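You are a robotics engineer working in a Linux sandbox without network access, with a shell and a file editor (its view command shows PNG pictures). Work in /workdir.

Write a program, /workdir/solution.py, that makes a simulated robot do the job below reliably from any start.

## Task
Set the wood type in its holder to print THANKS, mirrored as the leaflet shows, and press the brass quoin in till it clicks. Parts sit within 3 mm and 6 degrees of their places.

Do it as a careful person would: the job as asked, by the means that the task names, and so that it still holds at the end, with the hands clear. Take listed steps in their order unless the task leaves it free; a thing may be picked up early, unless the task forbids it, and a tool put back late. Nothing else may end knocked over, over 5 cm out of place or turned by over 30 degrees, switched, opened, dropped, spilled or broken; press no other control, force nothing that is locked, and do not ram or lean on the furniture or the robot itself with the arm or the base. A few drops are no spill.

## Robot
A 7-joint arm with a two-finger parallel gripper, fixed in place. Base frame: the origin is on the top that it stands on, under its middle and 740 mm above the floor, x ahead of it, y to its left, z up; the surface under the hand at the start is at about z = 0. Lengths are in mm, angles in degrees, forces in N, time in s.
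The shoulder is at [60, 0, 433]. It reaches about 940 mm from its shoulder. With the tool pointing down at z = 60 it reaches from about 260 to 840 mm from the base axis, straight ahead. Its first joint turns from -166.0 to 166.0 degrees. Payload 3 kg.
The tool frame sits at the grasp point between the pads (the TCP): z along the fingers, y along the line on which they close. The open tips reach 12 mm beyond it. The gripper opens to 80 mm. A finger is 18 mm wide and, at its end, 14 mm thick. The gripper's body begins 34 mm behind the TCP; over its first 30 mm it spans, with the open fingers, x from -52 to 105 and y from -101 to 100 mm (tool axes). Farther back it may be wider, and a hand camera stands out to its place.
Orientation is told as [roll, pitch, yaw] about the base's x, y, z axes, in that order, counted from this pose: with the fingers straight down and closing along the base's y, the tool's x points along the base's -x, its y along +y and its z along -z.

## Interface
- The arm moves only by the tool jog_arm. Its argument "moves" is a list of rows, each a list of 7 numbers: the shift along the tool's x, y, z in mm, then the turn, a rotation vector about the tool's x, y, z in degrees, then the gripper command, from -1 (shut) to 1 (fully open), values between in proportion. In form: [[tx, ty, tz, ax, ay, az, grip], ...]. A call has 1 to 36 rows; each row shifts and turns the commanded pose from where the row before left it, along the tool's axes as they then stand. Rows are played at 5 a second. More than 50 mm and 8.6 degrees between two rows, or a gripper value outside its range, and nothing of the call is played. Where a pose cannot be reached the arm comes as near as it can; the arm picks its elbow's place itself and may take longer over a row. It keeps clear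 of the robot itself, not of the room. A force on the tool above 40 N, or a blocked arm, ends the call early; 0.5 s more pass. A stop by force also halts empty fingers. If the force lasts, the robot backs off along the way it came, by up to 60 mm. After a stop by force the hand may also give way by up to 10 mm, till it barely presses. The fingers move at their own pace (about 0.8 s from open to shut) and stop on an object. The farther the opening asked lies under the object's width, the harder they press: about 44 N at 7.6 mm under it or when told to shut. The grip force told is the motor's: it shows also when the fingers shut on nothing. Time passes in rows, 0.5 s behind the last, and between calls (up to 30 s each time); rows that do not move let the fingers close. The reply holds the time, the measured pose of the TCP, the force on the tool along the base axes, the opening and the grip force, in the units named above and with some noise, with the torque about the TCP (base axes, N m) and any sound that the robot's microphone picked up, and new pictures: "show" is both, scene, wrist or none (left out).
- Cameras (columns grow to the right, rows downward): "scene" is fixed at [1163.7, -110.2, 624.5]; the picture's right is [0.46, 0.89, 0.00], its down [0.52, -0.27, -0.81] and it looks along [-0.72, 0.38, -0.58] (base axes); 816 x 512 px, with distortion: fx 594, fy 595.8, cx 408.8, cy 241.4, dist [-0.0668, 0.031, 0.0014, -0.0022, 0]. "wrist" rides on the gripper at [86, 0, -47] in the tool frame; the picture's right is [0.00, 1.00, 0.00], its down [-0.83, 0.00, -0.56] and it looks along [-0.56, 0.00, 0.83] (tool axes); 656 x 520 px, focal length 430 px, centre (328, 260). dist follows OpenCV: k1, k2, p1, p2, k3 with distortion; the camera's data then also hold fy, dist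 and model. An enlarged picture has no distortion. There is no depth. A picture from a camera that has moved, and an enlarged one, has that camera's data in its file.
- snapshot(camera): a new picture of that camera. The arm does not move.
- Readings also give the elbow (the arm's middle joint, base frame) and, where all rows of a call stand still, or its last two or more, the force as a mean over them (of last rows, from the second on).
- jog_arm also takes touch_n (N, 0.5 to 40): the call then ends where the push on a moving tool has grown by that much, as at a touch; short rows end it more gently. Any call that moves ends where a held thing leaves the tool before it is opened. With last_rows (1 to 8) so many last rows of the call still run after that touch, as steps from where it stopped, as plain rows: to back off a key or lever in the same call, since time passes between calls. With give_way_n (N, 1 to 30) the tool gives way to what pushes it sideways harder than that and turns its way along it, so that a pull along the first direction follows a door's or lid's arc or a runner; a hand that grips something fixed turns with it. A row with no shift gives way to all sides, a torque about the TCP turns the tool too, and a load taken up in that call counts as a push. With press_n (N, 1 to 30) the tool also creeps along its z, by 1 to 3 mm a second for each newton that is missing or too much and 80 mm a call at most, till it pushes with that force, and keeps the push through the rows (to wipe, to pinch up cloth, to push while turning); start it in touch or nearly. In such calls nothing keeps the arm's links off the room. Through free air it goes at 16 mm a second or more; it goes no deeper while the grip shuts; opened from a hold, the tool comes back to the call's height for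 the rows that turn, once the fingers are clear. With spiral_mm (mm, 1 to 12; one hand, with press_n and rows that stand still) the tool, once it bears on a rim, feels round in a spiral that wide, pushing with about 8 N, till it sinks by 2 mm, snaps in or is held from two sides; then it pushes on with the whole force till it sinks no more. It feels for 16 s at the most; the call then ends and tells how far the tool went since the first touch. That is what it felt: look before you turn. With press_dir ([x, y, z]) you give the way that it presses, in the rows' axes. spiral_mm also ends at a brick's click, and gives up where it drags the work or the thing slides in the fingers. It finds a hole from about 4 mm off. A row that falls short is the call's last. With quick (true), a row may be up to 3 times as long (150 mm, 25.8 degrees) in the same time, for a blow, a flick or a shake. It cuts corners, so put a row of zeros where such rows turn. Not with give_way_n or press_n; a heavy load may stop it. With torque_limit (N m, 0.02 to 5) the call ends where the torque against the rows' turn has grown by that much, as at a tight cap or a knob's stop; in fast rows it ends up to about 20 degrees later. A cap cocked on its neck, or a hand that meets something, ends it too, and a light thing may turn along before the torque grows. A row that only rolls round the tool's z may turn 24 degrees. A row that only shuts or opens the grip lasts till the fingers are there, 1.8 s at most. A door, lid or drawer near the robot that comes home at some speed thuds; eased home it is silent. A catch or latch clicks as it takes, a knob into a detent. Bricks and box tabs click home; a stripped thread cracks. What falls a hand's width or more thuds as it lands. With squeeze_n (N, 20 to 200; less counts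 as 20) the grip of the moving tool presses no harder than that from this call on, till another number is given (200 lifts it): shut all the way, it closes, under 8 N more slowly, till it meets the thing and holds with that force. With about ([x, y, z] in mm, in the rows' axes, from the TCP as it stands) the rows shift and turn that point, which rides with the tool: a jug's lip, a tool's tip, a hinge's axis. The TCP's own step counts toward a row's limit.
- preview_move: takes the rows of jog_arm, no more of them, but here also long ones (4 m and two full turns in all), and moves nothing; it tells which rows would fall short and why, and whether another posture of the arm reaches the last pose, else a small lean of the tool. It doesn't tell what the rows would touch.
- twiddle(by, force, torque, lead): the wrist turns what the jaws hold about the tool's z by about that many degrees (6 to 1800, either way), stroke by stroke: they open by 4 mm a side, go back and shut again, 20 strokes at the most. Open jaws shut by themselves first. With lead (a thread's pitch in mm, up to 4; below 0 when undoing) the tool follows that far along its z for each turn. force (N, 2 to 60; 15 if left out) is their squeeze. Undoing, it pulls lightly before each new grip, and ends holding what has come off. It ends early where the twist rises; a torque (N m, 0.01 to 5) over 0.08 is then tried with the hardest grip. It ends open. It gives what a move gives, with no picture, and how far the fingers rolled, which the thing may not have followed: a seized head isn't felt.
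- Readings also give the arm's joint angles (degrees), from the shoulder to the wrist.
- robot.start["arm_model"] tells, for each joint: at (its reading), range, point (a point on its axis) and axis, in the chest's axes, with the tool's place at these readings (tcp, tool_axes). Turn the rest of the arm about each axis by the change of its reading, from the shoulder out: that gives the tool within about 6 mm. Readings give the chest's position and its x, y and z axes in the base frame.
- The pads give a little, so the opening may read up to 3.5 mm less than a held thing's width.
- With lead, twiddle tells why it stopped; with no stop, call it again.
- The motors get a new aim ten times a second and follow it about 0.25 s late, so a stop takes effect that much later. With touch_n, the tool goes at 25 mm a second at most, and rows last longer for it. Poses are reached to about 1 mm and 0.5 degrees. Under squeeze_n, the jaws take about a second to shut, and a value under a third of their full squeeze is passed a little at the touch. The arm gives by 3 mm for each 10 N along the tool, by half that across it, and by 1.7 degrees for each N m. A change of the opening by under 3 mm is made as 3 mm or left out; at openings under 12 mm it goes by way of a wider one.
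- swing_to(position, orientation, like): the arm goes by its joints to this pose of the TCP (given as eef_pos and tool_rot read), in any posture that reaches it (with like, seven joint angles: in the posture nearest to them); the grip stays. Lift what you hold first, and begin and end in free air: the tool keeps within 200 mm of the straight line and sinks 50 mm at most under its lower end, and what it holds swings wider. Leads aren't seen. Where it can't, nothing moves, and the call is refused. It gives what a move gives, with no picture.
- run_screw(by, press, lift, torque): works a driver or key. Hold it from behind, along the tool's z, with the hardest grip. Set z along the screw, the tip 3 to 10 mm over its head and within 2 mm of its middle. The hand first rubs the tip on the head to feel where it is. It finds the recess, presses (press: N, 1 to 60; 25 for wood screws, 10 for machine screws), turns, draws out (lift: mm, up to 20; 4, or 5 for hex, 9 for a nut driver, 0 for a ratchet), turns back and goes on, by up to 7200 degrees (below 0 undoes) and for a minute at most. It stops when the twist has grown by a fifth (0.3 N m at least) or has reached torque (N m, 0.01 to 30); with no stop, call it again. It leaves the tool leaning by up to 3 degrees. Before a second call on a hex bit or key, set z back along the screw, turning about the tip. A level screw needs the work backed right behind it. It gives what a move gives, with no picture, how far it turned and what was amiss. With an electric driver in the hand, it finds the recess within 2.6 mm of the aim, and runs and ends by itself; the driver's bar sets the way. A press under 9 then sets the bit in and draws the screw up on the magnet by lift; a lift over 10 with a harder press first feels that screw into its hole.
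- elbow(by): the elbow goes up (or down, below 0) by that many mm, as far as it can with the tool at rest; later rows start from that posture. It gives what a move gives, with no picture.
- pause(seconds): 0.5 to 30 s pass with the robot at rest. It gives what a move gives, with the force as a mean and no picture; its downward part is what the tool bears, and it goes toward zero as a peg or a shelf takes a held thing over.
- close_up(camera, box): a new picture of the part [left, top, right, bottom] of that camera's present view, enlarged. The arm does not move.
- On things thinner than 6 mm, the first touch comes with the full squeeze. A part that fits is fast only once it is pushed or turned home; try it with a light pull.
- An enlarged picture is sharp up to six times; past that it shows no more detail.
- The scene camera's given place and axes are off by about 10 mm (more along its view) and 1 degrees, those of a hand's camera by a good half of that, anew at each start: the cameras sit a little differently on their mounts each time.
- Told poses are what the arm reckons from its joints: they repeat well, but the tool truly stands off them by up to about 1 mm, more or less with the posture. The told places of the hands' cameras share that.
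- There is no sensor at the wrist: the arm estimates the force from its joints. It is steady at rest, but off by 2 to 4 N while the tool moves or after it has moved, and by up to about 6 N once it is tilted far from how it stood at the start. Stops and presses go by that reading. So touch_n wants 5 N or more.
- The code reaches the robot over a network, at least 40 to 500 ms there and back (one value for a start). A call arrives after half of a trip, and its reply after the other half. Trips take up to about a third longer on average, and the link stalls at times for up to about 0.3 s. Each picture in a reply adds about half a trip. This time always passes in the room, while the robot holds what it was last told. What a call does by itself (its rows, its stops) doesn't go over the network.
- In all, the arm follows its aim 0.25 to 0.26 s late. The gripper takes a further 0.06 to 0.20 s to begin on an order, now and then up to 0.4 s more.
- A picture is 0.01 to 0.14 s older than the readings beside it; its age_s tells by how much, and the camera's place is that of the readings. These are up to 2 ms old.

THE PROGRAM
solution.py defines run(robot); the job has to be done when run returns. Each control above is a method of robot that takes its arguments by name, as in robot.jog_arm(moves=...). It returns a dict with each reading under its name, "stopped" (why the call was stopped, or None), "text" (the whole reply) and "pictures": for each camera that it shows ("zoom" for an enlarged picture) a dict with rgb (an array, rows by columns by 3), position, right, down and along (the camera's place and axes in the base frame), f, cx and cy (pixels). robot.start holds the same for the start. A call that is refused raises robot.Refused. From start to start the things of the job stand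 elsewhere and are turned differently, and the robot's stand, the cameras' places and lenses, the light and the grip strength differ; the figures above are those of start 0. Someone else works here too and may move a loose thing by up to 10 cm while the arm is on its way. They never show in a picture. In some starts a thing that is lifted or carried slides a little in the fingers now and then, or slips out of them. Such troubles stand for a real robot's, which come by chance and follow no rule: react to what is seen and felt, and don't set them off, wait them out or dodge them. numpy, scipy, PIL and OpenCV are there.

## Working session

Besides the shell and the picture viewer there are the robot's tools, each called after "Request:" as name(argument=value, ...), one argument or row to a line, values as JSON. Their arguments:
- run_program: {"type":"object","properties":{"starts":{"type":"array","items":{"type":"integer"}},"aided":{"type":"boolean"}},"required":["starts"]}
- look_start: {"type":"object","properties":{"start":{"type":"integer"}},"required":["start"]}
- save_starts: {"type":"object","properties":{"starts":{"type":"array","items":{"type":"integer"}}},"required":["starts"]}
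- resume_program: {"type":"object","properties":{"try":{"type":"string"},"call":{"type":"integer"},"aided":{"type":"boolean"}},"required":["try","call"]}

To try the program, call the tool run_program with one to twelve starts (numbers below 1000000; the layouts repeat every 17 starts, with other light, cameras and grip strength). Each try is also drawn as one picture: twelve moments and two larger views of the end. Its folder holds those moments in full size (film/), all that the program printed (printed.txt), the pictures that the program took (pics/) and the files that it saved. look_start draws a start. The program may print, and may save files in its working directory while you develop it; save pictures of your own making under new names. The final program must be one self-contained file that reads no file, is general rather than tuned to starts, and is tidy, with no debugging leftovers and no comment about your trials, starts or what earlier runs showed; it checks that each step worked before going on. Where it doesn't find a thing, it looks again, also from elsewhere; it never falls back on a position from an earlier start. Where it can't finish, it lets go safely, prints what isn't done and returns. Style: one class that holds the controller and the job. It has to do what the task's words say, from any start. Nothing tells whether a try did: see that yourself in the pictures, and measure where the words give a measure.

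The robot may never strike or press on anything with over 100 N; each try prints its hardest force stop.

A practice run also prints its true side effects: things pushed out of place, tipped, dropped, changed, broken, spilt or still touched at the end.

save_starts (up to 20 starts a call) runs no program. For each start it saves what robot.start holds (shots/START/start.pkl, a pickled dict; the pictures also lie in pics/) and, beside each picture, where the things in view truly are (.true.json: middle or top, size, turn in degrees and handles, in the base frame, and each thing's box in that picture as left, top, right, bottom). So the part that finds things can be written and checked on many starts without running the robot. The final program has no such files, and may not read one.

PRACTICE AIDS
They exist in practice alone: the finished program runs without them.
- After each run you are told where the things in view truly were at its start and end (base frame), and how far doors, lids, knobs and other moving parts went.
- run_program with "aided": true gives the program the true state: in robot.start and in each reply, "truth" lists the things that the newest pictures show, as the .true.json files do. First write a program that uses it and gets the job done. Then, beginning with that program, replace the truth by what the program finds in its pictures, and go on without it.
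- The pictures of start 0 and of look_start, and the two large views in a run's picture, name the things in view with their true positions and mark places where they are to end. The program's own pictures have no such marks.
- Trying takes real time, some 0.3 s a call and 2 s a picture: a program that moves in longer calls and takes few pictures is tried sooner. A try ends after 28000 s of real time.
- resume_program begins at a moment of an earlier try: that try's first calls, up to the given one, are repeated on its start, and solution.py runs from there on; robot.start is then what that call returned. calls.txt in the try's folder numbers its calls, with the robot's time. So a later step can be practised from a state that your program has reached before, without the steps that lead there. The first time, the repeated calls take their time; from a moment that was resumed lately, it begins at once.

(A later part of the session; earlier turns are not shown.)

```bash
cd /workdir; ls -la . src runs; cat src/a_geo.py src/b_const.py src/c_shapes.py
```

```text
.:
total 96
drwxr-xr-x  7 agent agent 4096 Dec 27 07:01 .
drwxr-xr-x 22 root  root  4096 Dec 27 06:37 ..
-rw-r--r--  1 agent agent  641 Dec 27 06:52 M.pkl
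-rw-r--r--  1 agent agent 1774 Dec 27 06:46 ba.py
-rw-r--r--  1 agent agent 2129 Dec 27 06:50 cal0.py
-rw-r--r--  1 agent agent  861 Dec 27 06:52 cal1.py
-rw-r--r--  1 agent agent 1149 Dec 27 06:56 dev.py
-rw-r--r--  1 agent agent 1753 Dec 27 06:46 fit_holder.py
-rw-r--r--  1 agent agent 3137 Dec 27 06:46 fit_holder2.py
-rw-r--r--  1 agent agent 1987 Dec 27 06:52 glyph0.py
-rw-r--r--  1 agent agent 1434 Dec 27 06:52 glyphpose.pkl
-rw-r--r--  1 agent agent  928 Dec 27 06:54 leaf0.py
-rw-r--r--  1 agent agent 2278 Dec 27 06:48 lib_head.py
-rw-r--r--  1 agent agent  624 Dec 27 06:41 mont.py
drwxr-xr-x  2 agent agent 4096 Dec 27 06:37 pics
-rw-r--r--  1 agent agent  947 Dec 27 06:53 quoin0.py
-rw-r--r--  1 agent agent 2090 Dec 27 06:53 quoin1.py
drwxr-xr-x  6 agent agent 4096 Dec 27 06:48 runs
drwxr-xr-x 23 agent agent 4096 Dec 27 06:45 shots
-rw-r--r--  1 agent agent 3599 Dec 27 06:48 solution.py
drwxr-xr-x  2 agent agent 4096 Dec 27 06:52 src
drwxr-xr-x  3 agent agent 4096 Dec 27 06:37 start0
-rw-r--r--  1 agent agent  508 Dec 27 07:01 t.py
-rw-r--r--  1 agent agent 1143 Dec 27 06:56 t_search.py

runs:
total 24
drwxr-xr-x 6 agent agent 4096 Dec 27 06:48 .
drwxr-xr-x 7 agent agent 4096 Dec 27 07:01 ..
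drwxr-xr-x 4 agent agent 4096 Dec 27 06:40 002_start0
drwxr-xr-x 4 agent agent 4096 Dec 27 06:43 003_start0
drwxr-xr-x 4 agent agent 4096 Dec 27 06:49 005_start2
drwxr-xr-x 4 agent agent 4096 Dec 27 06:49 005_start5

src:
total 36
drwxr-xr-x 2 agent agent  4096 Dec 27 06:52 .
drwxr-xr-x 7 agent agent  4096 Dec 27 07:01 ..
-rw-r--r-- 1 agent agent  1162 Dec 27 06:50 a_geo.py
-rw-r--r-- 1 agent agent  2293 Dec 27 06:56 b_const.py
-rw-r--r-- 1 agent agent  7618 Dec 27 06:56 c_shapes.py
-rw-r--r-- 1 agent agent 11379 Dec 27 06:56 d_vision.py
# ---------------------------------------------------------------- geometry
def frame(x=0.0, y=0.0, z=0.0, yaw=0.0, pitch=0.0, roll=0.0):
    """A pose as a 4 x 4 matrix."""
    pose = np.eye(4)
    pose[:3, :3] = Rotation.from_euler("xyz", [roll, pitch, yaw], degrees=True).as_matrix()
    pose[:3, 3] = x, y, z
    return pose


def nudge(step):
    """The pose of a shift (three numbers) and a rotation vector (three more)."""
    pose = frame(*step[:3])
    pose[:3, :3] = Rotation.from_rotvec(step[3:], degrees=True).as_matrix()
    return pose


def between(a, b):
    """Shift and rotation vector from pose a to pose b, in the axes of a."""
    rel = inv(a) @ b
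    return np.r_[rel[:3, 3], Rotation.from_matrix(rel[:3, :3]).as_rotvec(degrees=True)]


def apply(pose, points):
    return np.asarray(points, float) @ pose[:3, :3].T + pose[:3, 3]


def heading(pose):
    return np.degrees(np.arctan2(pose[1, 0], pose[0, 0]))


def wrap(angle):
    return (angle + 180.0) % 360.0 - 180.0


def corners(box):
    return np.array(list(itertools.product(*zip(*box))), float)


def rectangle(x0, x1, y0, y1):
    return [(x0, y0), (x1, y0), (x1, y1), (x0, y1)]
# ---------------------------------------------------------------- the things (mm)
WORD, QUOIN = "THANKS", "quoin"
LENGTH, SHOULDER, TYPE_HIGH = 42.0, 20.0, 23.0
WIDTH = {"T": 25, "H": 27, "A": 30, "N": 28, "K": 26, "S": 24, "E": 23, "Y": 28, QUOIN: 16}
CHANNEL_X, CHANNEL_Y, FLOOR, RAIL_TOP = 89.2, 21.25, 12.0, 21.0
TRAY_FLOOR, TRAY_RIM = 6.0, 16.0
# The quoin's layers: height, half width, half length.
QUOIN_LAYERS = [(0.0, 5.0, 19.9), (4.0, 7.6, 20.7), (12.5, 8.0, 21.0), (20.5, 7.1, 20.25)]
LEAFLET_LEAN = 62.5


def twice(half):
    """A polygon that is the same after half a turn."""
    return half + [(-x, -y) for x, y in half]


# The mirrored letter faces seen from above, heads towards +y; a second outline is a hole.
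GLYPHS = {
    "T": [[(-11, 19), (-11, 12.8), (-3.1, 12.8), (-3.1, -19), (3.1, -19), (3.1, 12.8),
           (11, 12.8), (11, 19)]],
    "H": [twice([(-12, 19), (-12, -19), (-5.8, -19), (-5.8, -3.1), (5.8, -3.1), (5.8, -19)])],
    "A": [[(3.6, 19), (-3.6, 19), (-13.5, -19), (-7.1, -19), (-5.1, -11.8), (5.1, -11.8),
           (7.1, -19), (13.5, -19)], [(0, 8.2), (3.4, -5.5), (-3.4, -5.5)]],
    "N": [twice([(-12.5, 19), (-12.5, -19), (-5.8, -19), (6.3, 5.3), (6.3, -19)])],
    "K": [[(-11.5, 19), (-1.9, 4.4), (-11.5, -19), (-4.9, -19), (2.5, -2), (5.3, -5.9),
           (5.3, -19), (11.5, -19), (11.5, 19), (5.3, 19), (5.3, 5.6), (-4.2, 19)]],
    "S": [twice([(-0.4, 19), (-3.6, 18.4), (-6.2, 16.9), (-8.4, 14.8), (-9.8, 12.1), (-4.4, 9.3),
                 (-3.2, 11.3), (-1, 12.6), (1.6, 12.4), (3.9, 10.3), (4.4, 7.5), (3.7, 5.4),
                 (1.8, 3.6), (-3.2, 2.5), (-6.5, 0.9), (-8.8, -1.5), (-9.9, -3.8), (-10.6, -8.5),
                 (-10.1, -11.7), (-8.9, -14.2), (-6.6, -16.7), (-3.3, -18.5)])],
    "E": [[(-10, 19), (-10, 12.8), (3.8, 12.8), (3.8, 3.1), (-7, 3.1), (-7, -3.1), (3.8, -3.1),
           (3.8, -12.8), (-10, -12.8), (-10, -19), (10, -19), (10, 19)]],
    "Y": [[(-12.7, 19), (-3.1, -2.6), (-3.1, -19), (3.1, -19), (3.1, -2.6), (12.7, 19),
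           (6.6, 19), (0, 5.6), (-6.6, 19)]],
}
TWO_WAY = ("H", "N", "S", QUOIN)

# ---------------------------------------------------------------- the robot (mm, degrees)
ARM_PLAY = np.array([0.4, 0.4, 0.4, 0.08, 0.08, 0.08])
MOUNT_PLAY = np.array([5.0, 5.0, 5.0, 0.7, 0.7, 0.7])
# ---------------------------------------------------------------- edge models
# How brightness and warmth (red over blue) change on crossing an edge outwards.
ANY, BRIGHTER, DARKER = (0.0, 0.0), (1.0, 0.0), (-1.0, 0.0)
WARMER, COLDER, OFF_INK, OFF_BRASS = (0.5, 0.85), (0.0, -1.0), (0.7, 0.7), (-0.5, -0.85)


def line(a, b, out, change, fronts=(), weight=1.0, pitch=2.0):
    """Edge samples from a to b; they count where the camera lies along all of fronts."""
    a, b = np.array(a, float), np.array(b, float)
    fronts = np.r_[np.ravel(fronts), np.zeros(6)][:6]
    count = max(1, round(norm(b - a) / pitch))
    return [np.r_[a + (b - a) * (i + 1) / (count + 1), (b - a) / norm(b - a), out, fronts,
                  change, weight] for i in range(count)]


def outline(polygon, z, change, side=0, weight=1.0, pitch=2.0):
    """Edge samples round a level, counter-clockwise polygon.

    side is 1 for the sides that face the camera, -1 for the others and 0 for all.
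    """
    samples = []
    for a, b in zip(polygon, np.roll(polygon, -1, axis=0)):
        a, b = np.r_[a, z], np.r_[b, z]
        out = np.cross(b - a, (0, 0, 1)) / norm(b - a)
        samples += line(a, b, out, change, [side * out], weight, pitch)
    return samples


def make_shape(samples, solids, box):
    data = np.array(samples)
    return SimpleNamespace(points=data[:, 0:3], tangent=data[:, 3:6], out=data[:, 6:9],
                           fronts=data[:, 9:15].reshape(-1, 2, 3), change=data[:, 15:17],
                           weight=data[:, 17], solids=np.array(solids, float), box=box)


def part_shape(name):
    """A block or the quoin, standing on z = 0 with its length along y."""
    half = WIDTH[name] / 2, LENGTH / 2
    layers = QUOIN_LAYERS if name == QUOIN else [(0.0, *half), (SHOULDER, *half)]
    rim = OFF_BRASS if name == QUOIN else COLDER
    rings = np.array([[(*p, z) for p in rectangle(-x, x, -y, y)] for z, x, y in layers])
    sides = np.cross(np.roll(rings, -1, axis=1)[:-1] - rings[:-1], rings[1:] - rings[:-1])
    sides /= norm(sides, axis=2, keepdims=True)
    faces = np.concatenate([[[(0, 0, -1)] * 4], sides, [[(0, 0, 1)] * 4]])
    edges = [(rings[k, i - 1], rings[k, i], faces[k, i - 1], faces[k + 1, i - 1])
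             for k in range(len(rings)) for i in range(4)]
    edges += [(rings[k, i], rings[k + 1, i], sides[k, i - 1], sides[k, i])
              for k in range(len(sides)) for i in range(4)]
    samples = []
    for a, b, one, other in edges:
        samples += line(a, b, one + other, rim, [one, -other])
        samples += line(a, b, one + other, rim, [-one, other])
        if one @ other < 0.3:
            samples += line(a, b, other - one, BRIGHTER if other[2] > 0.9 else ANY,
                            [one, other], 1.0 if other[2] > 0.9 else 0.3)
    for polygon in GLYPHS.get(name, ()):
        ink = outline(polygon, TYPE_HIGH, OFF_INK, -1) + outline(polygon, SHOULDER, OFF_INK, 1)
        samples += [np.r_[s[:12], 0, 0, 1, s[15:]] for s in ink]
    top = 21.0 if name == QUOIN else TYPE_HIGH
    return make_shape(samples, [], [(-half[0], -half[1], 0), (*half, top)])


def holder_shape():
    """x runs from the brass end to the iron end, y towards the letters' heads."""
    def ring(grow):
        return rectangle(-CHANNEL_X - grow, CHANNEL_X + grow, -CHANNEL_Y - grow, CHANNEL_Y + grow)

    x, y, wall = 101.2, 30.25, RAIL_TOP - 1.5
    base = rectangle(-105.2, 105.2, -41.7, 41.7)
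    samples = (outline(base, FLOOR - 1.0, WARMER, -1, 0.4, 5)
               + outline(base, 1.0, WARMER, 1, 0.15, 5)
               + outline(rectangle(-x, x, -y, y), RAIL_TOP, ANY, 0, 1, 4)
               + outline(rectangle(-x, x, -y, y), FLOOR, ANY, 1, 0.5, 5)
               + outline(ring(1.5), RAIL_TOP, ANY, 0, 0.5, 5)
               + outline(ring(0), wall, BRIGHTER, -1, 1, 4)
               + outline(ring(0), wall, ANY, 1, 0.5, 4)
               + outline(ring(0), FLOOR, DARKER, -1, 0.7, 4)
               + outline(rectangle(-88.1, -73.9, -19.1, 19.1), FLOOR + 0.1, OFF_BRASS))
    for s in (-1, 1):
        samples += line((-x, s * 21.3, RAIL_TOP), (-90.7, s * 21.3, RAIL_TOP),
                        (0, s, 0), OFF_BRASS)
    solids = []
    for grow, top in ((0.0, wall), (1.5, RAIL_TOP)):
        for s in (-1, 1):
            solids.append([(-x, s * (CHANNEL_Y + grow), 0), (x, s * y, top)])
            solids.append([(s * (CHANNEL_X + grow), -CHANNEL_Y, 0), (s * x, CHANNEL_Y, top)])
    return make_shape(samples, np.sort(solids, axis=1), [(-105.5, -42, 0), (105.5, 42, RAIL_TOP)])


# ---------------------------------------------------------------- colour patterns
def inside(polygons, points):
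    """Which points lie inside the outlines (and not in a hole)."""
    counts = [sum(cv2.pointPolygonTest(np.float32(p), (float(x), float(y)), False) >= 0
                  for p in polygons) for x, y in points[:, :2]]
    return np.array(counts) % 2 == 1


def grid(half_x, half_y, pitch, z=0.0):
    xs, ys = (np.linspace(-h, h, round(2 * h / pitch) + 1) for h in (half_x, half_y))
    return np.array([(x, y, z) for x in xs for y in ys])


def make_pattern(points, looks, gains, cell, turn):
    """looks maps a name to its tones at the points and to the points that count.

    The tones are brightness, warmth and yellowness; cell and turn are the search's steps.
    """
    weights = np.array([use / use.sum() for _, use in looks.values()], np.float32)
    tones = np.array([tone * gains for tone, _ in looks.values()], np.float32)
    tones -= (tones * weights[..., None]).sum(axis=1, keepdims=True)
    return SimpleNamespace(points=points, names=list(looks), weights=weights, tones=tones,
                           gains=np.float32(gains), cell=cell, turn=turn,
                           spread=((tones ** 2).sum(axis=2) * weights).sum(axis=1))


def letter_pattern():
    points = grid(13.75, 19.5, 2.6, TYPE_HIGH - 1.5)
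    jitter = grid(1.0, 1.0, 1.0)
    looks = {}
    for name, polygons in GLYPHS.items():
        ink = np.mean([inside(polygons, points + j) for j in jitter], axis=0)
        looks[name] = ink[:, None] * (-0.9, -0.55, 0), abs(points[:, 0]) < WIDTH[name] / 2 - 0.5
    return make_pattern(points, looks, (1, 1, 0), 1.0, 8)


def quoin_pattern():
    points = grid(18.0, 30.0, 3.0, 17.0)
    brass = inside([rectangle(-8, 8, -21, 21)], points)
    clear = ~inside([rectangle(-11, 11, -23, 23)], points)
    return make_pattern(points, {QUOIN: (brass[:, None] * (0, 1.0, 0.55), brass | clear)},
                        (0, 0.3, 1), 1.0, 8)


def holder_pattern():
    points = grid(120.0, 56.0, 8.0, 15.0)
    tones = inside([rectangle(-105, 105, -42, 42)], points)[:, None] * (-0.7, -0.65, 0)
    tones[inside([rectangle(-101, -74, -21, 21)], points)] = 0.1, 0.7, 0.5
    letters = inside([rectangle(-70, 90, -18, 18)], points)
    return make_pattern(points, {"holder": (tones, ~letters)}, (1, 1, 1), 2.5, 5)


def leaflet_pattern():
    """The two dark pictures at the foot of the leaflet, from the middle of its lower edge."""
    sheet = grid(204.0, 42.0, 12.0) + (0, 48, 0)
    tones = np.zeros((len(sheet), 3))
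    for tone, polygons in (
            ((-1.15, -0.25, 0), [rectangle(14, 189, 13, 82),
                                 [(-175, 91), (-185, 35), (-28, 15), (-19, 72)]]),
            ((-0.8, 0.5, 0), [rectangle(18, 174, 30, 65),
                              [(-177, 82), (-180, 53), (-36, 36), (-33, 69)]])):
        tones[inside(polygons, sheet)] = tone
    return make_pattern(apply(frame(roll=LEAFLET_LEAN), sheet),
                        {"leaflet": (tones, np.ones(len(sheet)))}, (1, 1, 0), 4.0, 4)
```

```bash
cd /workdir; cat src/d_vision.py dev.py mont.py lib_head.py solution.py
```

```text
# ---------------------------------------------------------------- pictures
def make_view(picture, mount=np.eye(4)):
    """A pinhole view with brightness and warmth images; mount corrects the camera's told pose."""
    rgb, f = picture["rgb"], picture["f"]
    lens = np.array([[f, 0, picture["cx"] - 0.5],
                     [0, picture.get("fy", f), picture["cy"] - 0.5], [0, 0, 1]])
    if picture.get("dist") is not None:
        rgb = cv2.undistort(rgb, lens, np.array(picture["dist"], float))
    axes = np.column_stack([picture["right"], picture["down"], picture["along"]])
    told = frame(*picture["position"])
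    told[:3, :3] = Rotation.from_matrix(axes).as_matrix()
    soft = cv2.GaussianBlur(rgb.astype(np.float32), (0, 0), 0.7) + 12.0
    red, green, blue = np.log(soft).transpose(2, 0, 1)
    tones = np.dstack([np.log(soft.mean(axis=2)), red - blue, green - blue - 1.4 * (red - green)])
    return SimpleNamespace(rgb=soft, tones=tones, lens=lens, told=told, pose=told @ mount,
                           free=np.ones(rgb.shape[:2], np.uint8))


def project(view, points):
    rays = apply(inv(view.pose), points) @ view.lens.T
    return rays[..., :2] / np.maximum(rays[..., 2:], 1.0)


def covered(view, boxes, margin=3):
    """A copy of the view in which the given (pose, box) pairs are masked out."""
    free = view.free.copy()
    for pose, box in boxes:
        pixels = np.clip(project(view, apply(pose, corners(box))), -2e4, 2e4)
        hull = cv2.convexHull(pixels.round().astype(np.int32))
        cv2.fillConvexPoly(free, hull, 0)
        cv2.polylines(free, [hull], True, 0, 2 * margin)
    return SimpleNamespace(**{**vars(view), "free": free})


def is_free(view, pixels):
    height, width = view.free.shape
    u, v = np.clip(pixels, 0, (width - 1, height - 1)).astype(int).T
    return (view.free[v, u] > 0) & (u > 3) & (v > 3) & (u < width - 4) & (v < height - 4)


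def top_down(view, centre, half, cell, z):
    """The tones and the mask of a level square, at 2 * half + 1 cells a side."""
    ticks = np.arange(-half, half + 1) * cell
    x, y = np.meshgrid(centre[0] + ticks, centre[1] + ticks)
    pixels = project(view, np.dstack([x, y, np.full_like(x, z)])).astype(np.float32)
    tones = cv2.remap(view.tones, pixels, None, cv2.INTER_LINEAR, borderMode=cv2.BORDER_REPLICATE)
    free = cv2.remap(view.free, pixels, None, cv2.INTER_NEAREST) > 0
    return tones, free


def search(view, pattern, centre, radius, z=0.0, least=0.5):
    """Find a pattern on the level z within radius of centre; the hits come best first."""
    cell, size = pattern.cell, norm(pattern.points[:, :2], axis=1).max()
    inner = int(radius / cell) + 3
    half = inner + int(size / cell) + 5
    side = 2 * half + 1
    heights, level = np.unique(pattern.points[:, 2].round(1), return_inverse=True)
    maps = []
    for height in heights:
        tones, free = top_down(view, centre, half, cell, z + height)
        tones = cv2.GaussianBlur(tones, (0, 0), 1.0) * pattern.gains
        tones -= np.median(tones[free], axis=0) if free.any() else 0
        maps.append(np.dstack([tones * free[..., None], free]))
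    maps = np.array(maps, np.float32)
    flat = maps.reshape(-1, 4)
    marks = (pattern.tones * pattern.weights[..., None]).reshape(len(pattern.names), -1)

    def rate(cells, yaw):
        offsets = (apply(frame(yaw=yaw), pattern.points)[:, :2] / cell).round().astype(int)
        got = flat.take(cells[:, None] + (offsets @ (1, side) + level * side * side), axis=0)
        tones = np.ascontiguousarray(got[..., :3])
        means = got.transpose(0, 2, 1) @ pattern.weights.T
        spread = (np.einsum("mnc,mnc->mn", tones, tones) @ pattern.weights.T
                  - (means[:, :3] ** 2).sum(axis=1))
        spread = np.maximum(spread, 0.3 * pattern.spread)
        match = tones.reshape(len(cells), -1) @ marks.T / np.sqrt(spread * pattern.spread)
        return match * (means[:, 3] > 0.7)

    middle, window = maps[len(maps) // 2], (int(1.4 * size / cell),) * 2
    lively = (cv2.blur(middle ** 2, window) - cv2.blur(middle, window) ** 2)[..., :3].sum(axis=2)
    x, y = np.meshgrid(*[np.arange(-(inner // 3) * 3, inner + 1, 3)] * 2)
    cells = ((y + half) * side + x + half)[np.hypot(x, y) <= inner]
    cells = cells[lively.ravel()[cells] > 0.12 * pattern.spread.min()]
    if not len(cells):
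        return []
    yaws = np.arange(0, 360, pattern.turn)
    scores = np.array([np.concatenate([rate(part, yaw) for part in
                                       np.array_split(cells, len(cells) // 1000 + 1)])
                       for yaw in yaws])
    best = scores.max(axis=(0, 2))
    spots = np.column_stack([cells % side, cells // side])
    near = (grid(2, 2, 1)[:, :2] @ (1, side)).astype(int)
    hits = []
    while best.max() > least - 0.15 and len(hits) < 30:
        spot = best.argmax()
        close = norm(spots - spots[spot], axis=1) * cell < 0.75 * size
        options = []
        for k, name in enumerate(pattern.names):
            local = scores[:, close, k]
            turn, at = np.unravel_index(local.argmax(), local.shape)
            for yaw in yaws[turn] + pattern.turn * np.linspace(-0.75, 0.75, 7):
                fine = rate(cells[close][at] + near, yaw)[:, k]
                options.append((fine.max(), name, cells[close][at] + near[fine.argmax()], yaw))
        score, name, at, yaw = max(options)
        best[close] = 0
        scores[:, close] = 0
        hits.append(SimpleNamespace(name=name, score=score, pose=frame(
            centre[0] + (at % side - half) * cell, centre[1] + (at // side - half) * cell, z, yaw)))
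    return sorted((hit for hit in hits if hit.score >= least), key=lambda hit: -hit.score)


def probe(view, shape, pose, reach):
    """Edge strength across each visible edge sample, and how the sample moves with the pose."""
    rays = apply(inv(pose), view.pose[:3, 3]) - shape.points
    keep = ((rays[:, None] * shape.fronts).sum(axis=2) >= 0).all(axis=1)
    for low, high in shape.solids:
        cuts = (np.array([low + 0.15, high - 0.15])[:, None] - shape.points) / (rays + 1e-9)
        enter, leave = cuts.min(axis=0).max(axis=1), cuts.max(axis=0).min(axis=1)
        keep &= (enter > leave) | (leave < 0.002)
    keep &= is_free(view, project(view, apply(pose, shape.points)))
    if keep.sum() < 12:
        return None
    points = shape.points[keep]
    pixels = project(view, apply(pose, points))

    def shift(step):
        return project(view, apply(pose, points + 0.1 * step[keep])) - pixels

    along = shift(shape.tangent)
    along /= norm(along, axis=1, keepdims=True) + 1e-9
    across = along[:, ::-1] * (1, -1)
    across *= np.where((across * shift(shape.out)).sum(axis=1, keepdims=True) < 0, -1, 1)
    offsets = np.arange(-reach - 0.5, reach + 0.75, 0.5)
    spots = pixels[:, None] + offsets[:, None] * across[:, None]
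    profile = sum(cv2.remap(view.tones, (spots + k * along[:, None]).astype(np.float32), None,
                            cv2.INTER_LINEAR, borderMode=cv2.BORDER_REPLICATE) for k in (-1, 0, 1))
    slope = (profile[:, 2:, :2] - profile[:, :-2, :2]) / 3
    change = shape.change[keep][:, None]
    strength = np.where(change.any(axis=2), (slope * change).sum(axis=2), norm(slope, axis=2))
    moves = np.stack([((project(view, apply(pose @ nudge(0.01 * unit), points)) - pixels)
                       * across).sum(axis=1) * 100 for unit in np.eye(6)], axis=1)
    return SimpleNamespace(points=points, pixels=pixels, across=across, moves=moves, reach=reach,
                           strength=np.maximum(strength, 0), weight=shape.weight[keep])


def sweep_edges(view, shape, pose, span):
    """The pose on a grid within span (shift and turn) whose edges lie best on the picture's."""
    seen = probe(view, shape, pose, 1)
    if seen is None:
        return pose
    travel = np.sqrt((seen.moves ** 2).mean(axis=0)) * span
    seen = probe(view, shape, pose, int(min(90, (abs(seen.moves) @ span).max() + 3)))
    step = 0.8
    while np.prod(2 * np.ceil(travel / step) + 1) > 25000:
        step *= 1.15
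    axes = [np.linspace(-s, s, int(2 * np.ceil(t / step) + 1)) for s, t in zip(span, travel)]
    trials = np.stack(np.meshgrid(*axes), axis=-1).reshape(-1, 6)
    gain = np.tanh(seen.strength / 0.12).astype(np.float32)
    gain = cv2.GaussianBlur(gain, (0, 1), 1.2 * step) * np.sqrt(seen.weight)[:, None]
    scores = np.zeros(len(trials))
    for row, move in zip(gain, seen.moves):
        scores += row[np.clip(2 * (trials @ move + seen.reach) + 0.5, 0, len(row) - 1).astype(int)]
    return pose @ nudge(trials[scores.argmax()])


def fit_edges(view, shape, guess, span, sigma):
    """Fit a shape's edges to the picture, from a guess that is off by up to span.

    sigma tells how far the guess is trusted. The result's support is the share of the
    visible edges that lie on edges of the picture.
    """
    span, sigma = np.array(span, float), np.array(sigma, float)
    pose = guess
    for part in (1.0, 0.25) if span.any() else ():
        pose = sweep_edges(view, shape, pose, span * part)
    for reach in (5, 4, 3, 3, 2, 2, 2):
        seen = probe(view, shape, pose, reach)
        if seen is None:
            return SimpleNamespace(pose=guess, support=0.0, count=0)
        left, mid, right = seen.strength[:, :-2], seen.strength[:, 1:-1], seen.strength[:, 2:]
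        offsets = np.arange(mid.shape[1]) * 0.5 - reach + 0.5
        merit = np.sqrt(mid) * np.exp(-(offsets / reach) ** 2) * ((mid >= left) & (mid > right))
        at = np.arange(len(mid)), merit.argmax(axis=1)
        bend = np.minimum(left[at] - 2 * mid[at] + right[at], -1e-6)
        found = offsets[at[1]] + np.clip(0.25 * (left[at] - right[at]) / bend, -0.5, 0.5)
        clear = np.clip((mid[at] - 0.012) / 0.04, 0, 1) * (merit[at] > 0)
        drift, step = between(guess, pose), np.zeros(6)
        for _ in range(5):
            miss = found - seen.moves @ step
            weight = seen.weight * clear / (1 + (miss / (0.25 * reach)) ** 2) ** 2
            normal = seen.moves.T @ (seen.moves * weight[:, None]) + np.diag(sigma ** -2)
            step = np.linalg.solve(normal, seen.moves.T @ (weight * found) - drift / sigma ** 2)
        pose = pose @ nudge(step)
    support = np.average((abs(miss) < 1.0) * clear, weights=seen.weight)
    return SimpleNamespace(pose=pose, support=support, count=len(found), view=view, weight=weight,
                           points=seen.points, across=seen.across,
                           pixels=seen.pixels + found[:, None] * seen.across)


def solve_mount(fits):
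    """The hand camera's offset from its told pose, from fits of one standing thing."""
    def misses(x):
        thing, out = frame(x[6], x[7], 0, x[8]), []
        for fit, play in zip(fits, x[9:].reshape(-1, 6)):
            view = SimpleNamespace(lens=fit.view.lens, pose=fit.view.told @ nudge(x[:6] + play))
            gap = project(view, apply(thing, fit.points)) - fit.pixels
            out += [(gap * fit.across).sum(axis=1) * np.sqrt(fit.weight), play / ARM_PLAY]
        return np.concatenate(out + [x[:6] / MOUNT_PLAY])

    last = fits[-1].pose
    start = np.r_[np.zeros(6), last[:2, 3], heading(last), np.zeros(6 * len(fits))]
    x = least_squares(misses, start).x
    strain = abs(x[9:].reshape(-1, 6) / ARM_PLAY).max()
    return nudge(x[:6]), frame(x[6], x[7], 0, x[8]), strain
import itertools, pickle, glob, json
import numpy as np, cv2
from numpy.linalg import inv, norm
from scipy.spatial.transform import Rotation
from scipy.optimize import least_squares
from mont import mont
exec(open('/workdir/src/a_geo.py').read())
def load(run,i): return pickle.load(open(glob.glob(f'/workdir/runs/{run}/{i:03d}_*.pkl')[0],'rb'))
from types import SimpleNamespace
np.set_printoptions(suppress=True,linewidth=200)
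for _f in sorted(glob.glob('/workdir/src/[b-f]_*.py')): exec(open(_f).read())
def overlay(view,shape,pose,k=1,im=None,col=(255,0,0)):
    if im is None: im=cv2.resize(np.clip(view.rgb-12,0,255).astype(np.uint8),None,fx=k,fy=k,interpolation=cv2.INTER_CUBIC)
    s=probe(view,shape,pose,1)
    if s is not None:
        for u in s.pixels: cv2.circle(im,tuple((((u+.5)*k-.5)*16).astype(int)),10,col,-1,cv2.LINE_AA,4)
    return im
def truth(s):
    T={}
    for c in('scene','wrist'):
        for t in json.load(open(f'/workdir/shots/{s}/pics/000_{c}.true.json'))['things']:
            n=t['name']; n=n.split()[1].upper() if n.startswith('letter') else ('qtray' if n=='quoin tray' else n.split()[-1]); T[n]=t
    return T
import sys
from PIL import Image
def mont(files,out,cols=2,rot=0,scale=1):
    ims=[(Image.open(f) if isinstance(f,str) else Image.fromarray(f)).convert('RGB') for f in files]
    ims=[i.rotate(rot,expand=True) for i in ims]
    if scale!=1: ims=[i.resize((int(i.width*scale),int(i.height*scale)),Image.LANCZOS) for i in ims]
    w=max(i.width for i in ims);h=max(i.height for i in ims)
    W=Image.new('RGB',(w*cols,h*((len(ims)+cols-1)//cols)))
    for k,i in enumerate(ims): W.paste(i,((k%cols)*w,(k//cols)*h))
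    W.save(out)
if __name__=='__main__':
    mont(sys.argv[4:],sys.argv[1],int(sys.argv[2]),int(sys.argv[3]))
import numpy as np, cv2, pickle
from scipy.spatial.transform import Rotation as Rot
R0=np.diag([-1.,1.,-1.])
def toolR(rpy): return Rot.from_euler('xyz',rpy,degrees=True).as_matrix()@R0
class B:
    def __init__(s,robot):
        s.r=robot; s.last=robot.start; s.g=1.; s.n=0; s.yaw=0.
        s.T={t['name'].replace('letter ','').replace(' block','').split()[-1]:t for t in robot.start.get('truth',[])}
    def rows(s,p,rpy,step=40):
        p0=np.array(s.last['eef_pos']); r0=np.array(s.last['tool_rot'],float); r0[2]+=360*round((s.yaw-r0[2])/360)
        p=np.array(p,float); rpy=np.array(rpy,float)
        n=int(max(1,np.ceil(np.linalg.norm(p-p0)/step),np.ceil(np.linalg.norm(rpy-r0)/7.5)))
        rows=[]
        for i in range(n):
            Ra=toolR(r0+(rpy-r0)*i/n);Rb=toolR(r0+(rpy-r0)*(i+1)/n)
            rows.append([*(Ra.T@(p-p0)/n),*Rot.from_matrix(Ra.T@Rb).as_rotvec(degrees=True),s.g])
        return [[float(v) for v in r] for r in rows+[[0]*6+[s.g]]]
    def go(s,p,rpy,g=None,step=40,**kw):
        if g is not None: s.g=g
        rows=s.rows(p,rpy,step)
        for i in range(0,len(rows),36):
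            s.last=s.r.jog_arm(moves=rows[i:i+36],**kw)
        s.yaw=rpy[2]
        print('go',np.round(p,1),np.round(rpy,1),'->',s.last['eef_pos'],s.last['tool_rot'],s.last['wrist_force'],s.last['stopped'],s.last['joint angles'])
        return s.last
    def look(s,target,dist,yaw,pitch,roll=0):
        R=toolR([roll,pitch,yaw]); along=R@np.array([-.5621,0,.8271])
        cam=np.array(target)-along*dist
        s.go(cam-R@np.array([85.9,0,-47.7]),[roll,pitch,yaw]); s.last=s.r.pause(seconds=0.5)
    def shot(s,name,box=None,cam='wrist'):
        if box is None: d=s.r.snapshot(camera=cam)['pictures'][cam]
        else: d=s.r.close_up(camera=cam,box=[float(v) for v in box])['pictures']['zoom']
        s.n+=1
        d=dict(d); d['state']={k:v for k,v in s.last.items() if k not in('pictures',)}
        pickle.dump(d,open(f'{s.n:03d}_{name}.pkl','wb')); return d
    def zoom(s,name,d,P,k):
        v=np.array(P)-d['position']; u=d['cx']+d['f']*(v@d['right'])/(v@d['along']); w=d['cy']+d['f']*(v@d['down'])/(v@d['along'])
        hw,hh=328/k,260/k
        u=np.clip(u,hw,656-hw);w=np.clip(w,hh,520-hh)
        return s.shot(name,[u-hw,w-hh,u+hw,w+hh])
import numpy as np, cv2, pickle
from scipy.spatial.transform import Rotation as Rot
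R0=np.diag([-1.,1.,-1.])
def toolR(rpy): return Rot.from_euler('xyz',rpy,degrees=True).as_matrix()@R0
class B:
    def __init__(s,robot):
        s.r=robot; s.last=robot.start; s.g=1.; s.n=0; s.yaw=0.
        s.T={t['name'].replace('letter ','').replace(' block','').split()[-1]:t for t in robot.start.get('truth',[])}
    def rows(s,p,rpy,step=40):
        p0=np.array(s.last['eef_pos']); r0=np.array(s.last['tool_rot'],float); r0[2]+=360*round((s.yaw-r0[2])/360)
        p=np.array(p,float); rpy=np.array(rpy,float)
        n=int(max(1,np.ceil(np.linalg.norm(p-p0)/step),np.ceil(np.linalg.norm(rpy-r0)/7.5)))
        rows=[]
        for i in range(n):
            Ra=toolR(r0+(rpy-r0)*i/n);Rb=toolR(r0+(rpy-r0)*(i+1)/n)
            rows.append([*(Ra.T@(p-p0)/n),*Rot.from_matrix(Ra.T@Rb).as_rotvec(degrees=True),s.g])
        return [[float(v) for v in r] for r in rows+[[0]*6+[s.g]]]
    def go(s,p,rpy,g=None,step=40,**kw):
        if g is not None: s.g=g
        rows=s.rows(p,rpy,step)
        for i in range(0,len(rows),36):
            s.last=s.r.jog_arm(moves=rows[i:i+36],**kw)
        s.yaw=rpy[2]
        print('go',np.round(p,1),np.round(rpy,1),'->',s.last['eef_pos'],s.last['tool_rot'],s.last['wrist_force'],s.last['stopped'],s.last['joint angles'])
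        return s.last
    def look(s,target,dist,yaw,pitch,roll=0):
        R=toolR([roll,pitch,yaw]); along=R@np.array([-.5621,0,.8271])
        cam=np.array(target)-along*dist
        s.go(cam-R@np.array([85.9,0,-47.7]),[roll,pitch,yaw]); s.last=s.r.pause(seconds=0.5)
    def shot(s,name,box=None,cam='wrist'):
        if box is None: d=s.r.snapshot(camera=cam)['pictures'][cam]
        else: d=s.r.close_up(camera=cam,box=[float(v) for v in box])['pictures']['zoom']
        s.n+=1
        d=dict(d); d['state']={k:v for k,v in s.last.items() if k not in('pictures',)}
        pickle.dump(d,open(f'{s.n:03d}_{name}.pkl','wb')); return d
    def zoom(s,name,d,P,k):
        v=np.array(P)-d['position']; u=d['cx']+d['f']*(v@d['right'])/(v@d['along']); w=d['cy']+d['f']*(v@d['down'])/(v@d['along'])
        hw,hh=328/k,260/k
        u=np.clip(u,hw,656-hw);w=np.clip(w,hh,520-hh)
        return s.shot(name,[u-hw,w-hh,u+hw,w+hh])
def run(robot):
    b=B(robot); T=b.T
    H=np.array(T['holder']['centre']); az=np.degrees(np.arctan2(H[1],H[0]-60))
    b.go(np.array(b.last['eef_pos'])*[1,1,0]+[0,0,400],[0,0,0])
    b.look(H,560,az,25); b.shot('survey'); b.shot('scene',cam='scene')
    for yaw,pitch,dist in [(0,34,230),(-80,10,260),(0,0,240),(90,10,260)]:
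        b.look(H,dist,az+yaw,pitch); b.shot('holder')
    first=H[1]<0
    P=dict(t=[387,-71,29],a=[420,7,29],n=[352,38,29],e=[319,-41,29]) if first else dict(h=[377,138,29],k=[445,83,29],s=[322,60,29],q=[374,81,27],y=[392,8,29])
    for name,p in P.items():
        b.look(p,170,0,34); d=b.shot(name); b.zoom(name+'z',d,p,3)
        b.look(p,190,-60,0); d=b.shot(name); b.zoom(name+'o',d,p,3)
    if not first:
        for yaw in (-38,52):
            b.look(P['q'],190,yaw,-12); d=b.shot('qs'); b.zoom('qsz',d,[374,81,17],4)
    b.go([450,0,250],[0,0,0])
    for g in (1,0.5,0.05,-1):
        b.last=robot.jog_arm(moves=[[0,0,0,0,0,0,g]]*3); b.shot('fing'); b.shot('fingz',[328,300,606,520])
    if not first:
        for p,rpy in [([805,379,29],[0,0,56]),([797,375,29],[0,-20,40]),([805,379,29],[0,33,205]),([250,0,29],[0,0,0]),([250,0,29],[0,0,180]),([450,0,100],[0,0,-130])]:
            d=robot.preview_move(moves=b.rows(p,rpy,100)); print(p,rpy,{k:v for k,v in d.items() if k!='truth'})
```

```bash
cd /workdir; cat cal1.py t_search.py; cat shots/0/pics/*.true.json | head -c 5000; nproc; free -g
```

```text
from dev import *
import time
HS=holder_shape()
def calib(run,ids,pose):
    fits=[];mount=np.eye(4);T=frame(pose[0],pose[1],0,pose[2]); ims=[]
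    for n,i in enumerate(ids):
        t=time.time(); v=make_view(load(run,i),mount); v.free[385:,:200]=0; v.free[385:,450:]=0
        f=fit_edges(v,HS,T,(14,14,12,0,0,2),(8,8,8,1,1,2)); fits.append(f); t1=time.time()-t
        mount,T,strain=solve_mount(fits); ims.append(overlay(v,HS,f.pose))
        print(i,round(f.support,2),f.count,between(np.eye(4),mount).round(2),T[:2,3].round(2),heading(T).round(2),strain.round(2),round(t1,2),round(time.time()-t,2))
    return mount,ims
M={}
M['003_start0'],_=calib('003_start0',range(1,30,3),[533,275,-90])
M['005_start2'],_=calib('005_start2',[1,3,4,5,6],[501,-200,28]); M['005_start5'],ims=calib('005_start5',[1,3,4,5,6],[539,244,51])
pickle.dump(M,open('M.pkl','wb'))
from dev import *
import time
LP,QP,HP,FP=letter_pattern(),quoin_pattern(),holder_pattern(),leaflet_pattern()
for s in range(17):
    d=pickle.load(open(f'shots/{s}/start.pkl','rb')); T=truth(s); v=make_view(d['pictures']['scene'])
    t=time.time(); F=search(v,FP,(500,0),750,0,.35); t1=time.time()-t
    if F: v=covered(v,[(F[0].pose@frame(roll=LEAFLET_LEAN),[(-215,-5,-3),(215,300,0)])])
    t=time.time();H=search(v,HP,(500,0),650,0,.35); t2=time.time()-t
    def err(h,n,off=(0,0,0)):
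        if n not in T: return '?'
        P=frame(*T[n]['centre'][:2],0,T[n]['yaw'])@frame(*off); e=between(P,h.pose); return f"{norm(e[:2]):.0f}/{e[5]:.0f}"
    t=time.time();L=search(v,LP,H[0].pose[:2,3],450,6,.5); t3=time.time()-t
    t=time.time();Q=search(covered(v,[(H[0].pose,[(-105,-42,0),(105,42,21)])]),QP,H[0].pose[:2,3],450,6,.4); t4=time.time()-t
    print(s,'F',[f'{h.score:.2f}' for h in F[:2]],err(F[0],'leaflet',(0,-95,0)),'H',[f'{h.score:.2f}' for h in H[:2]],err(H[0],'holder'),'Q',[f'{h.score:.2f}' for h in Q[:2]],Q and err(Q[0],'quoin'),' '.join(f'{h.name}{h.score:.2f}:{err(h,h.name)}' for h in L[:10]),np.round([t1,t2,t3,t4],1))
{"time_s": 0.0, "things": [{"name": "iron type holder", "centre": [533.0, 275.0, 11.0], "size": [211.0, 84.0, 21.0], "yaw": -90.0, "tilt": 0, "foot_top_z": [0.0, 21.0], "box": [389, 255, 529, 328]}, {"name": "letter t block", "centre": [291.0, 242.0, 18.0], "size": [25.0, 42.0, 23.0], "yaw": 36.0, "tilt": 0, "foot_top_z": [6.0, 29.0], "box": [367, 205, 390, 228]}, {"name": "letter h block", "centre": [718.0, 191.0, 18.0], "size": [27.0, 42.0, 23.0], "yaw": 10.0, "tilt": 0, "foot_top_z": [6.0, 29.0], "box": [456, 365, 495, 403]}, {"name": "letter a block", "centre": [249.0, 315.0, 18.0], "size": [30.0, 42.0, 23.0], "yaw": 25.0, "tilt": 0, "foot_top_z": [6.0, 29.0], "box": [391, 185, 417, 207]}, {"name": "letter n block", "centre": [184.0, 280.0, 18.0], "size": [28.0, 42.0, 23.0], "yaw": 35.0, "tilt": 0, "foot_top_z": [6.0, 29.0], "box": [363, 175, 385, 197]}, {"name": "letter k block", "centre": [712.0, 278.0, 18.0], "size": [26.0, 42.0, 23.0], "yaw": 3.0, "tilt": 0, "foot_top_z": [6.0, 29.0], "box": [509, 342, 547, 376]}, {"name": "letter s block", "centre": [813.0, 204.0, 18.0], "size": [24.0, 42.0, 23.0], "yaw": 5.0, "tilt": 0,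 "foot_top_z": [6.0, 29.0], "box": [505, 415, 547, 455]}, {"name": "brass quoin", "centre": [762.0, 227.0, 17.0], "size": [16.0, 42.0, 21.0], "yaw": 8.0, "tilt": 0, "foot_top_z": [6.0, 27.0], "box": [501, 381, 534, 412]}, {"name": "wood type leaflet", "centre": [496.0, 550.0, 133.0], "size": [420.0, 193.0, 265.0], "yaw": 5.0, "tilt": 0, "foot_top_z": [0.0, 265.0], "box": [468, 54, 746, 323]}, {"name": "wood type tray", "centre": [240.0, 261.0, 8.0], "size": [180.0, 200.0, 16.0], "yaw": 31.0, "tilt": 0, "foot_top_z": [0.0, 16.0], "box": [308, 170, 442, 247]}, {"name": "letter e block", "centre": [226.0, 206.0, 18.0], "size": [23.0, 42.0, 23.0], "yaw": 28.0, "tilt": 0, "foot_top_z": [6.0, 29.0], "box": [336, 193, 360, 216]}]}{"time_s": 0.0, "things": [{"name": "iron type holder", "centre": [533.0, 275.0, 11.0], "size": [211.0, 84.0, 21.0], "yaw": -90.0, "tilt": 0, "foot_top_z": [0.0, 21.0], "box": [164, 141, 390, 224]}, {"name": "letter t block", "centre": [291.0, 242.0, 18.0], "size": [25.0, 42.0, 23.0], "yaw": 36.0, "tilt": 0, "foot_top_z": [6.0, 29.0]}, {"name": "letter h block", "centre": [718.0, 191.0, 18.0], "size": [27.0, 42.0, 23.0], "yaw": 10.0, "tilt": 0, "foot_top_z": [6.0, 29.0], "box": [197, 312, 241, 344]}, {"name": "letter a block", "centre": [249.0, 315.0, 18.0], "size": [30.0, 42.0, 23.0], "yaw": 25.0, "tilt": 0, "foot_top_z": [6.0, 29.0]}, {"name": "letter n block", "centre": [184.0, 280.0, 18.0], "size": [28.0, 42.0, 23.0], "yaw": 35.0, "tilt": 0, "foot_top_z": [6.0, 29.0]}, {"name": "letter k block", "centre": [712.0, 278.0, 18.0], "size": [26.0, 42.0, 23.0], "yaw": 3.0, "tilt": 0, "foot_top_z": [6.0, 29.0], "box": [271, 311, 309, 340]}, {"name": "letter s block", "centre": [813.0, 204.0, 18.0], "size": [24.0, 42.0, 23.0], "yaw": 5.0, "tilt": 0, "foot_top_z":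 [6.0, 29.0], "box": [220, 367, 257, 393]}, {"name": "brass quoin", "centre": [762.0, 227.0, 17.0], "size": [16.0, 42.0, 21.0], "yaw": 8.0, "tilt": 0, "foot_top_z": [6.0, 27.0], "box": [234, 343, 270, 365]}, {"name": "wood type leaflet", "centre": [496.0, 550.0, 133.0], "size": [420.0, 193.0, 265.0], "yaw": 5.0, "tilt": 0, "foot_top_z": [0.0, 265.0], "box": [447, 0, 656, 469]}, {"name": "wood type tray", "centre": [240.0, 261.0, 8.0], "size": [180.0, 200.0, 16.0], "yaw": 31.0, "tilt": 0, "foot_top_z": [0.0, 16.0]}, {"name": "letter e block", "centre": [226.0, 206.0, 18.0], "size": [23.0, 42.0, 23.0], "yaw": 28.0, "tilt": 0, "foot_top_z": [6.0, 29.0]}]}2
               total        used        free      shared  buff/cache   available
Mem:               3           0           3           0           0           3
Swap:              0           0           0
```

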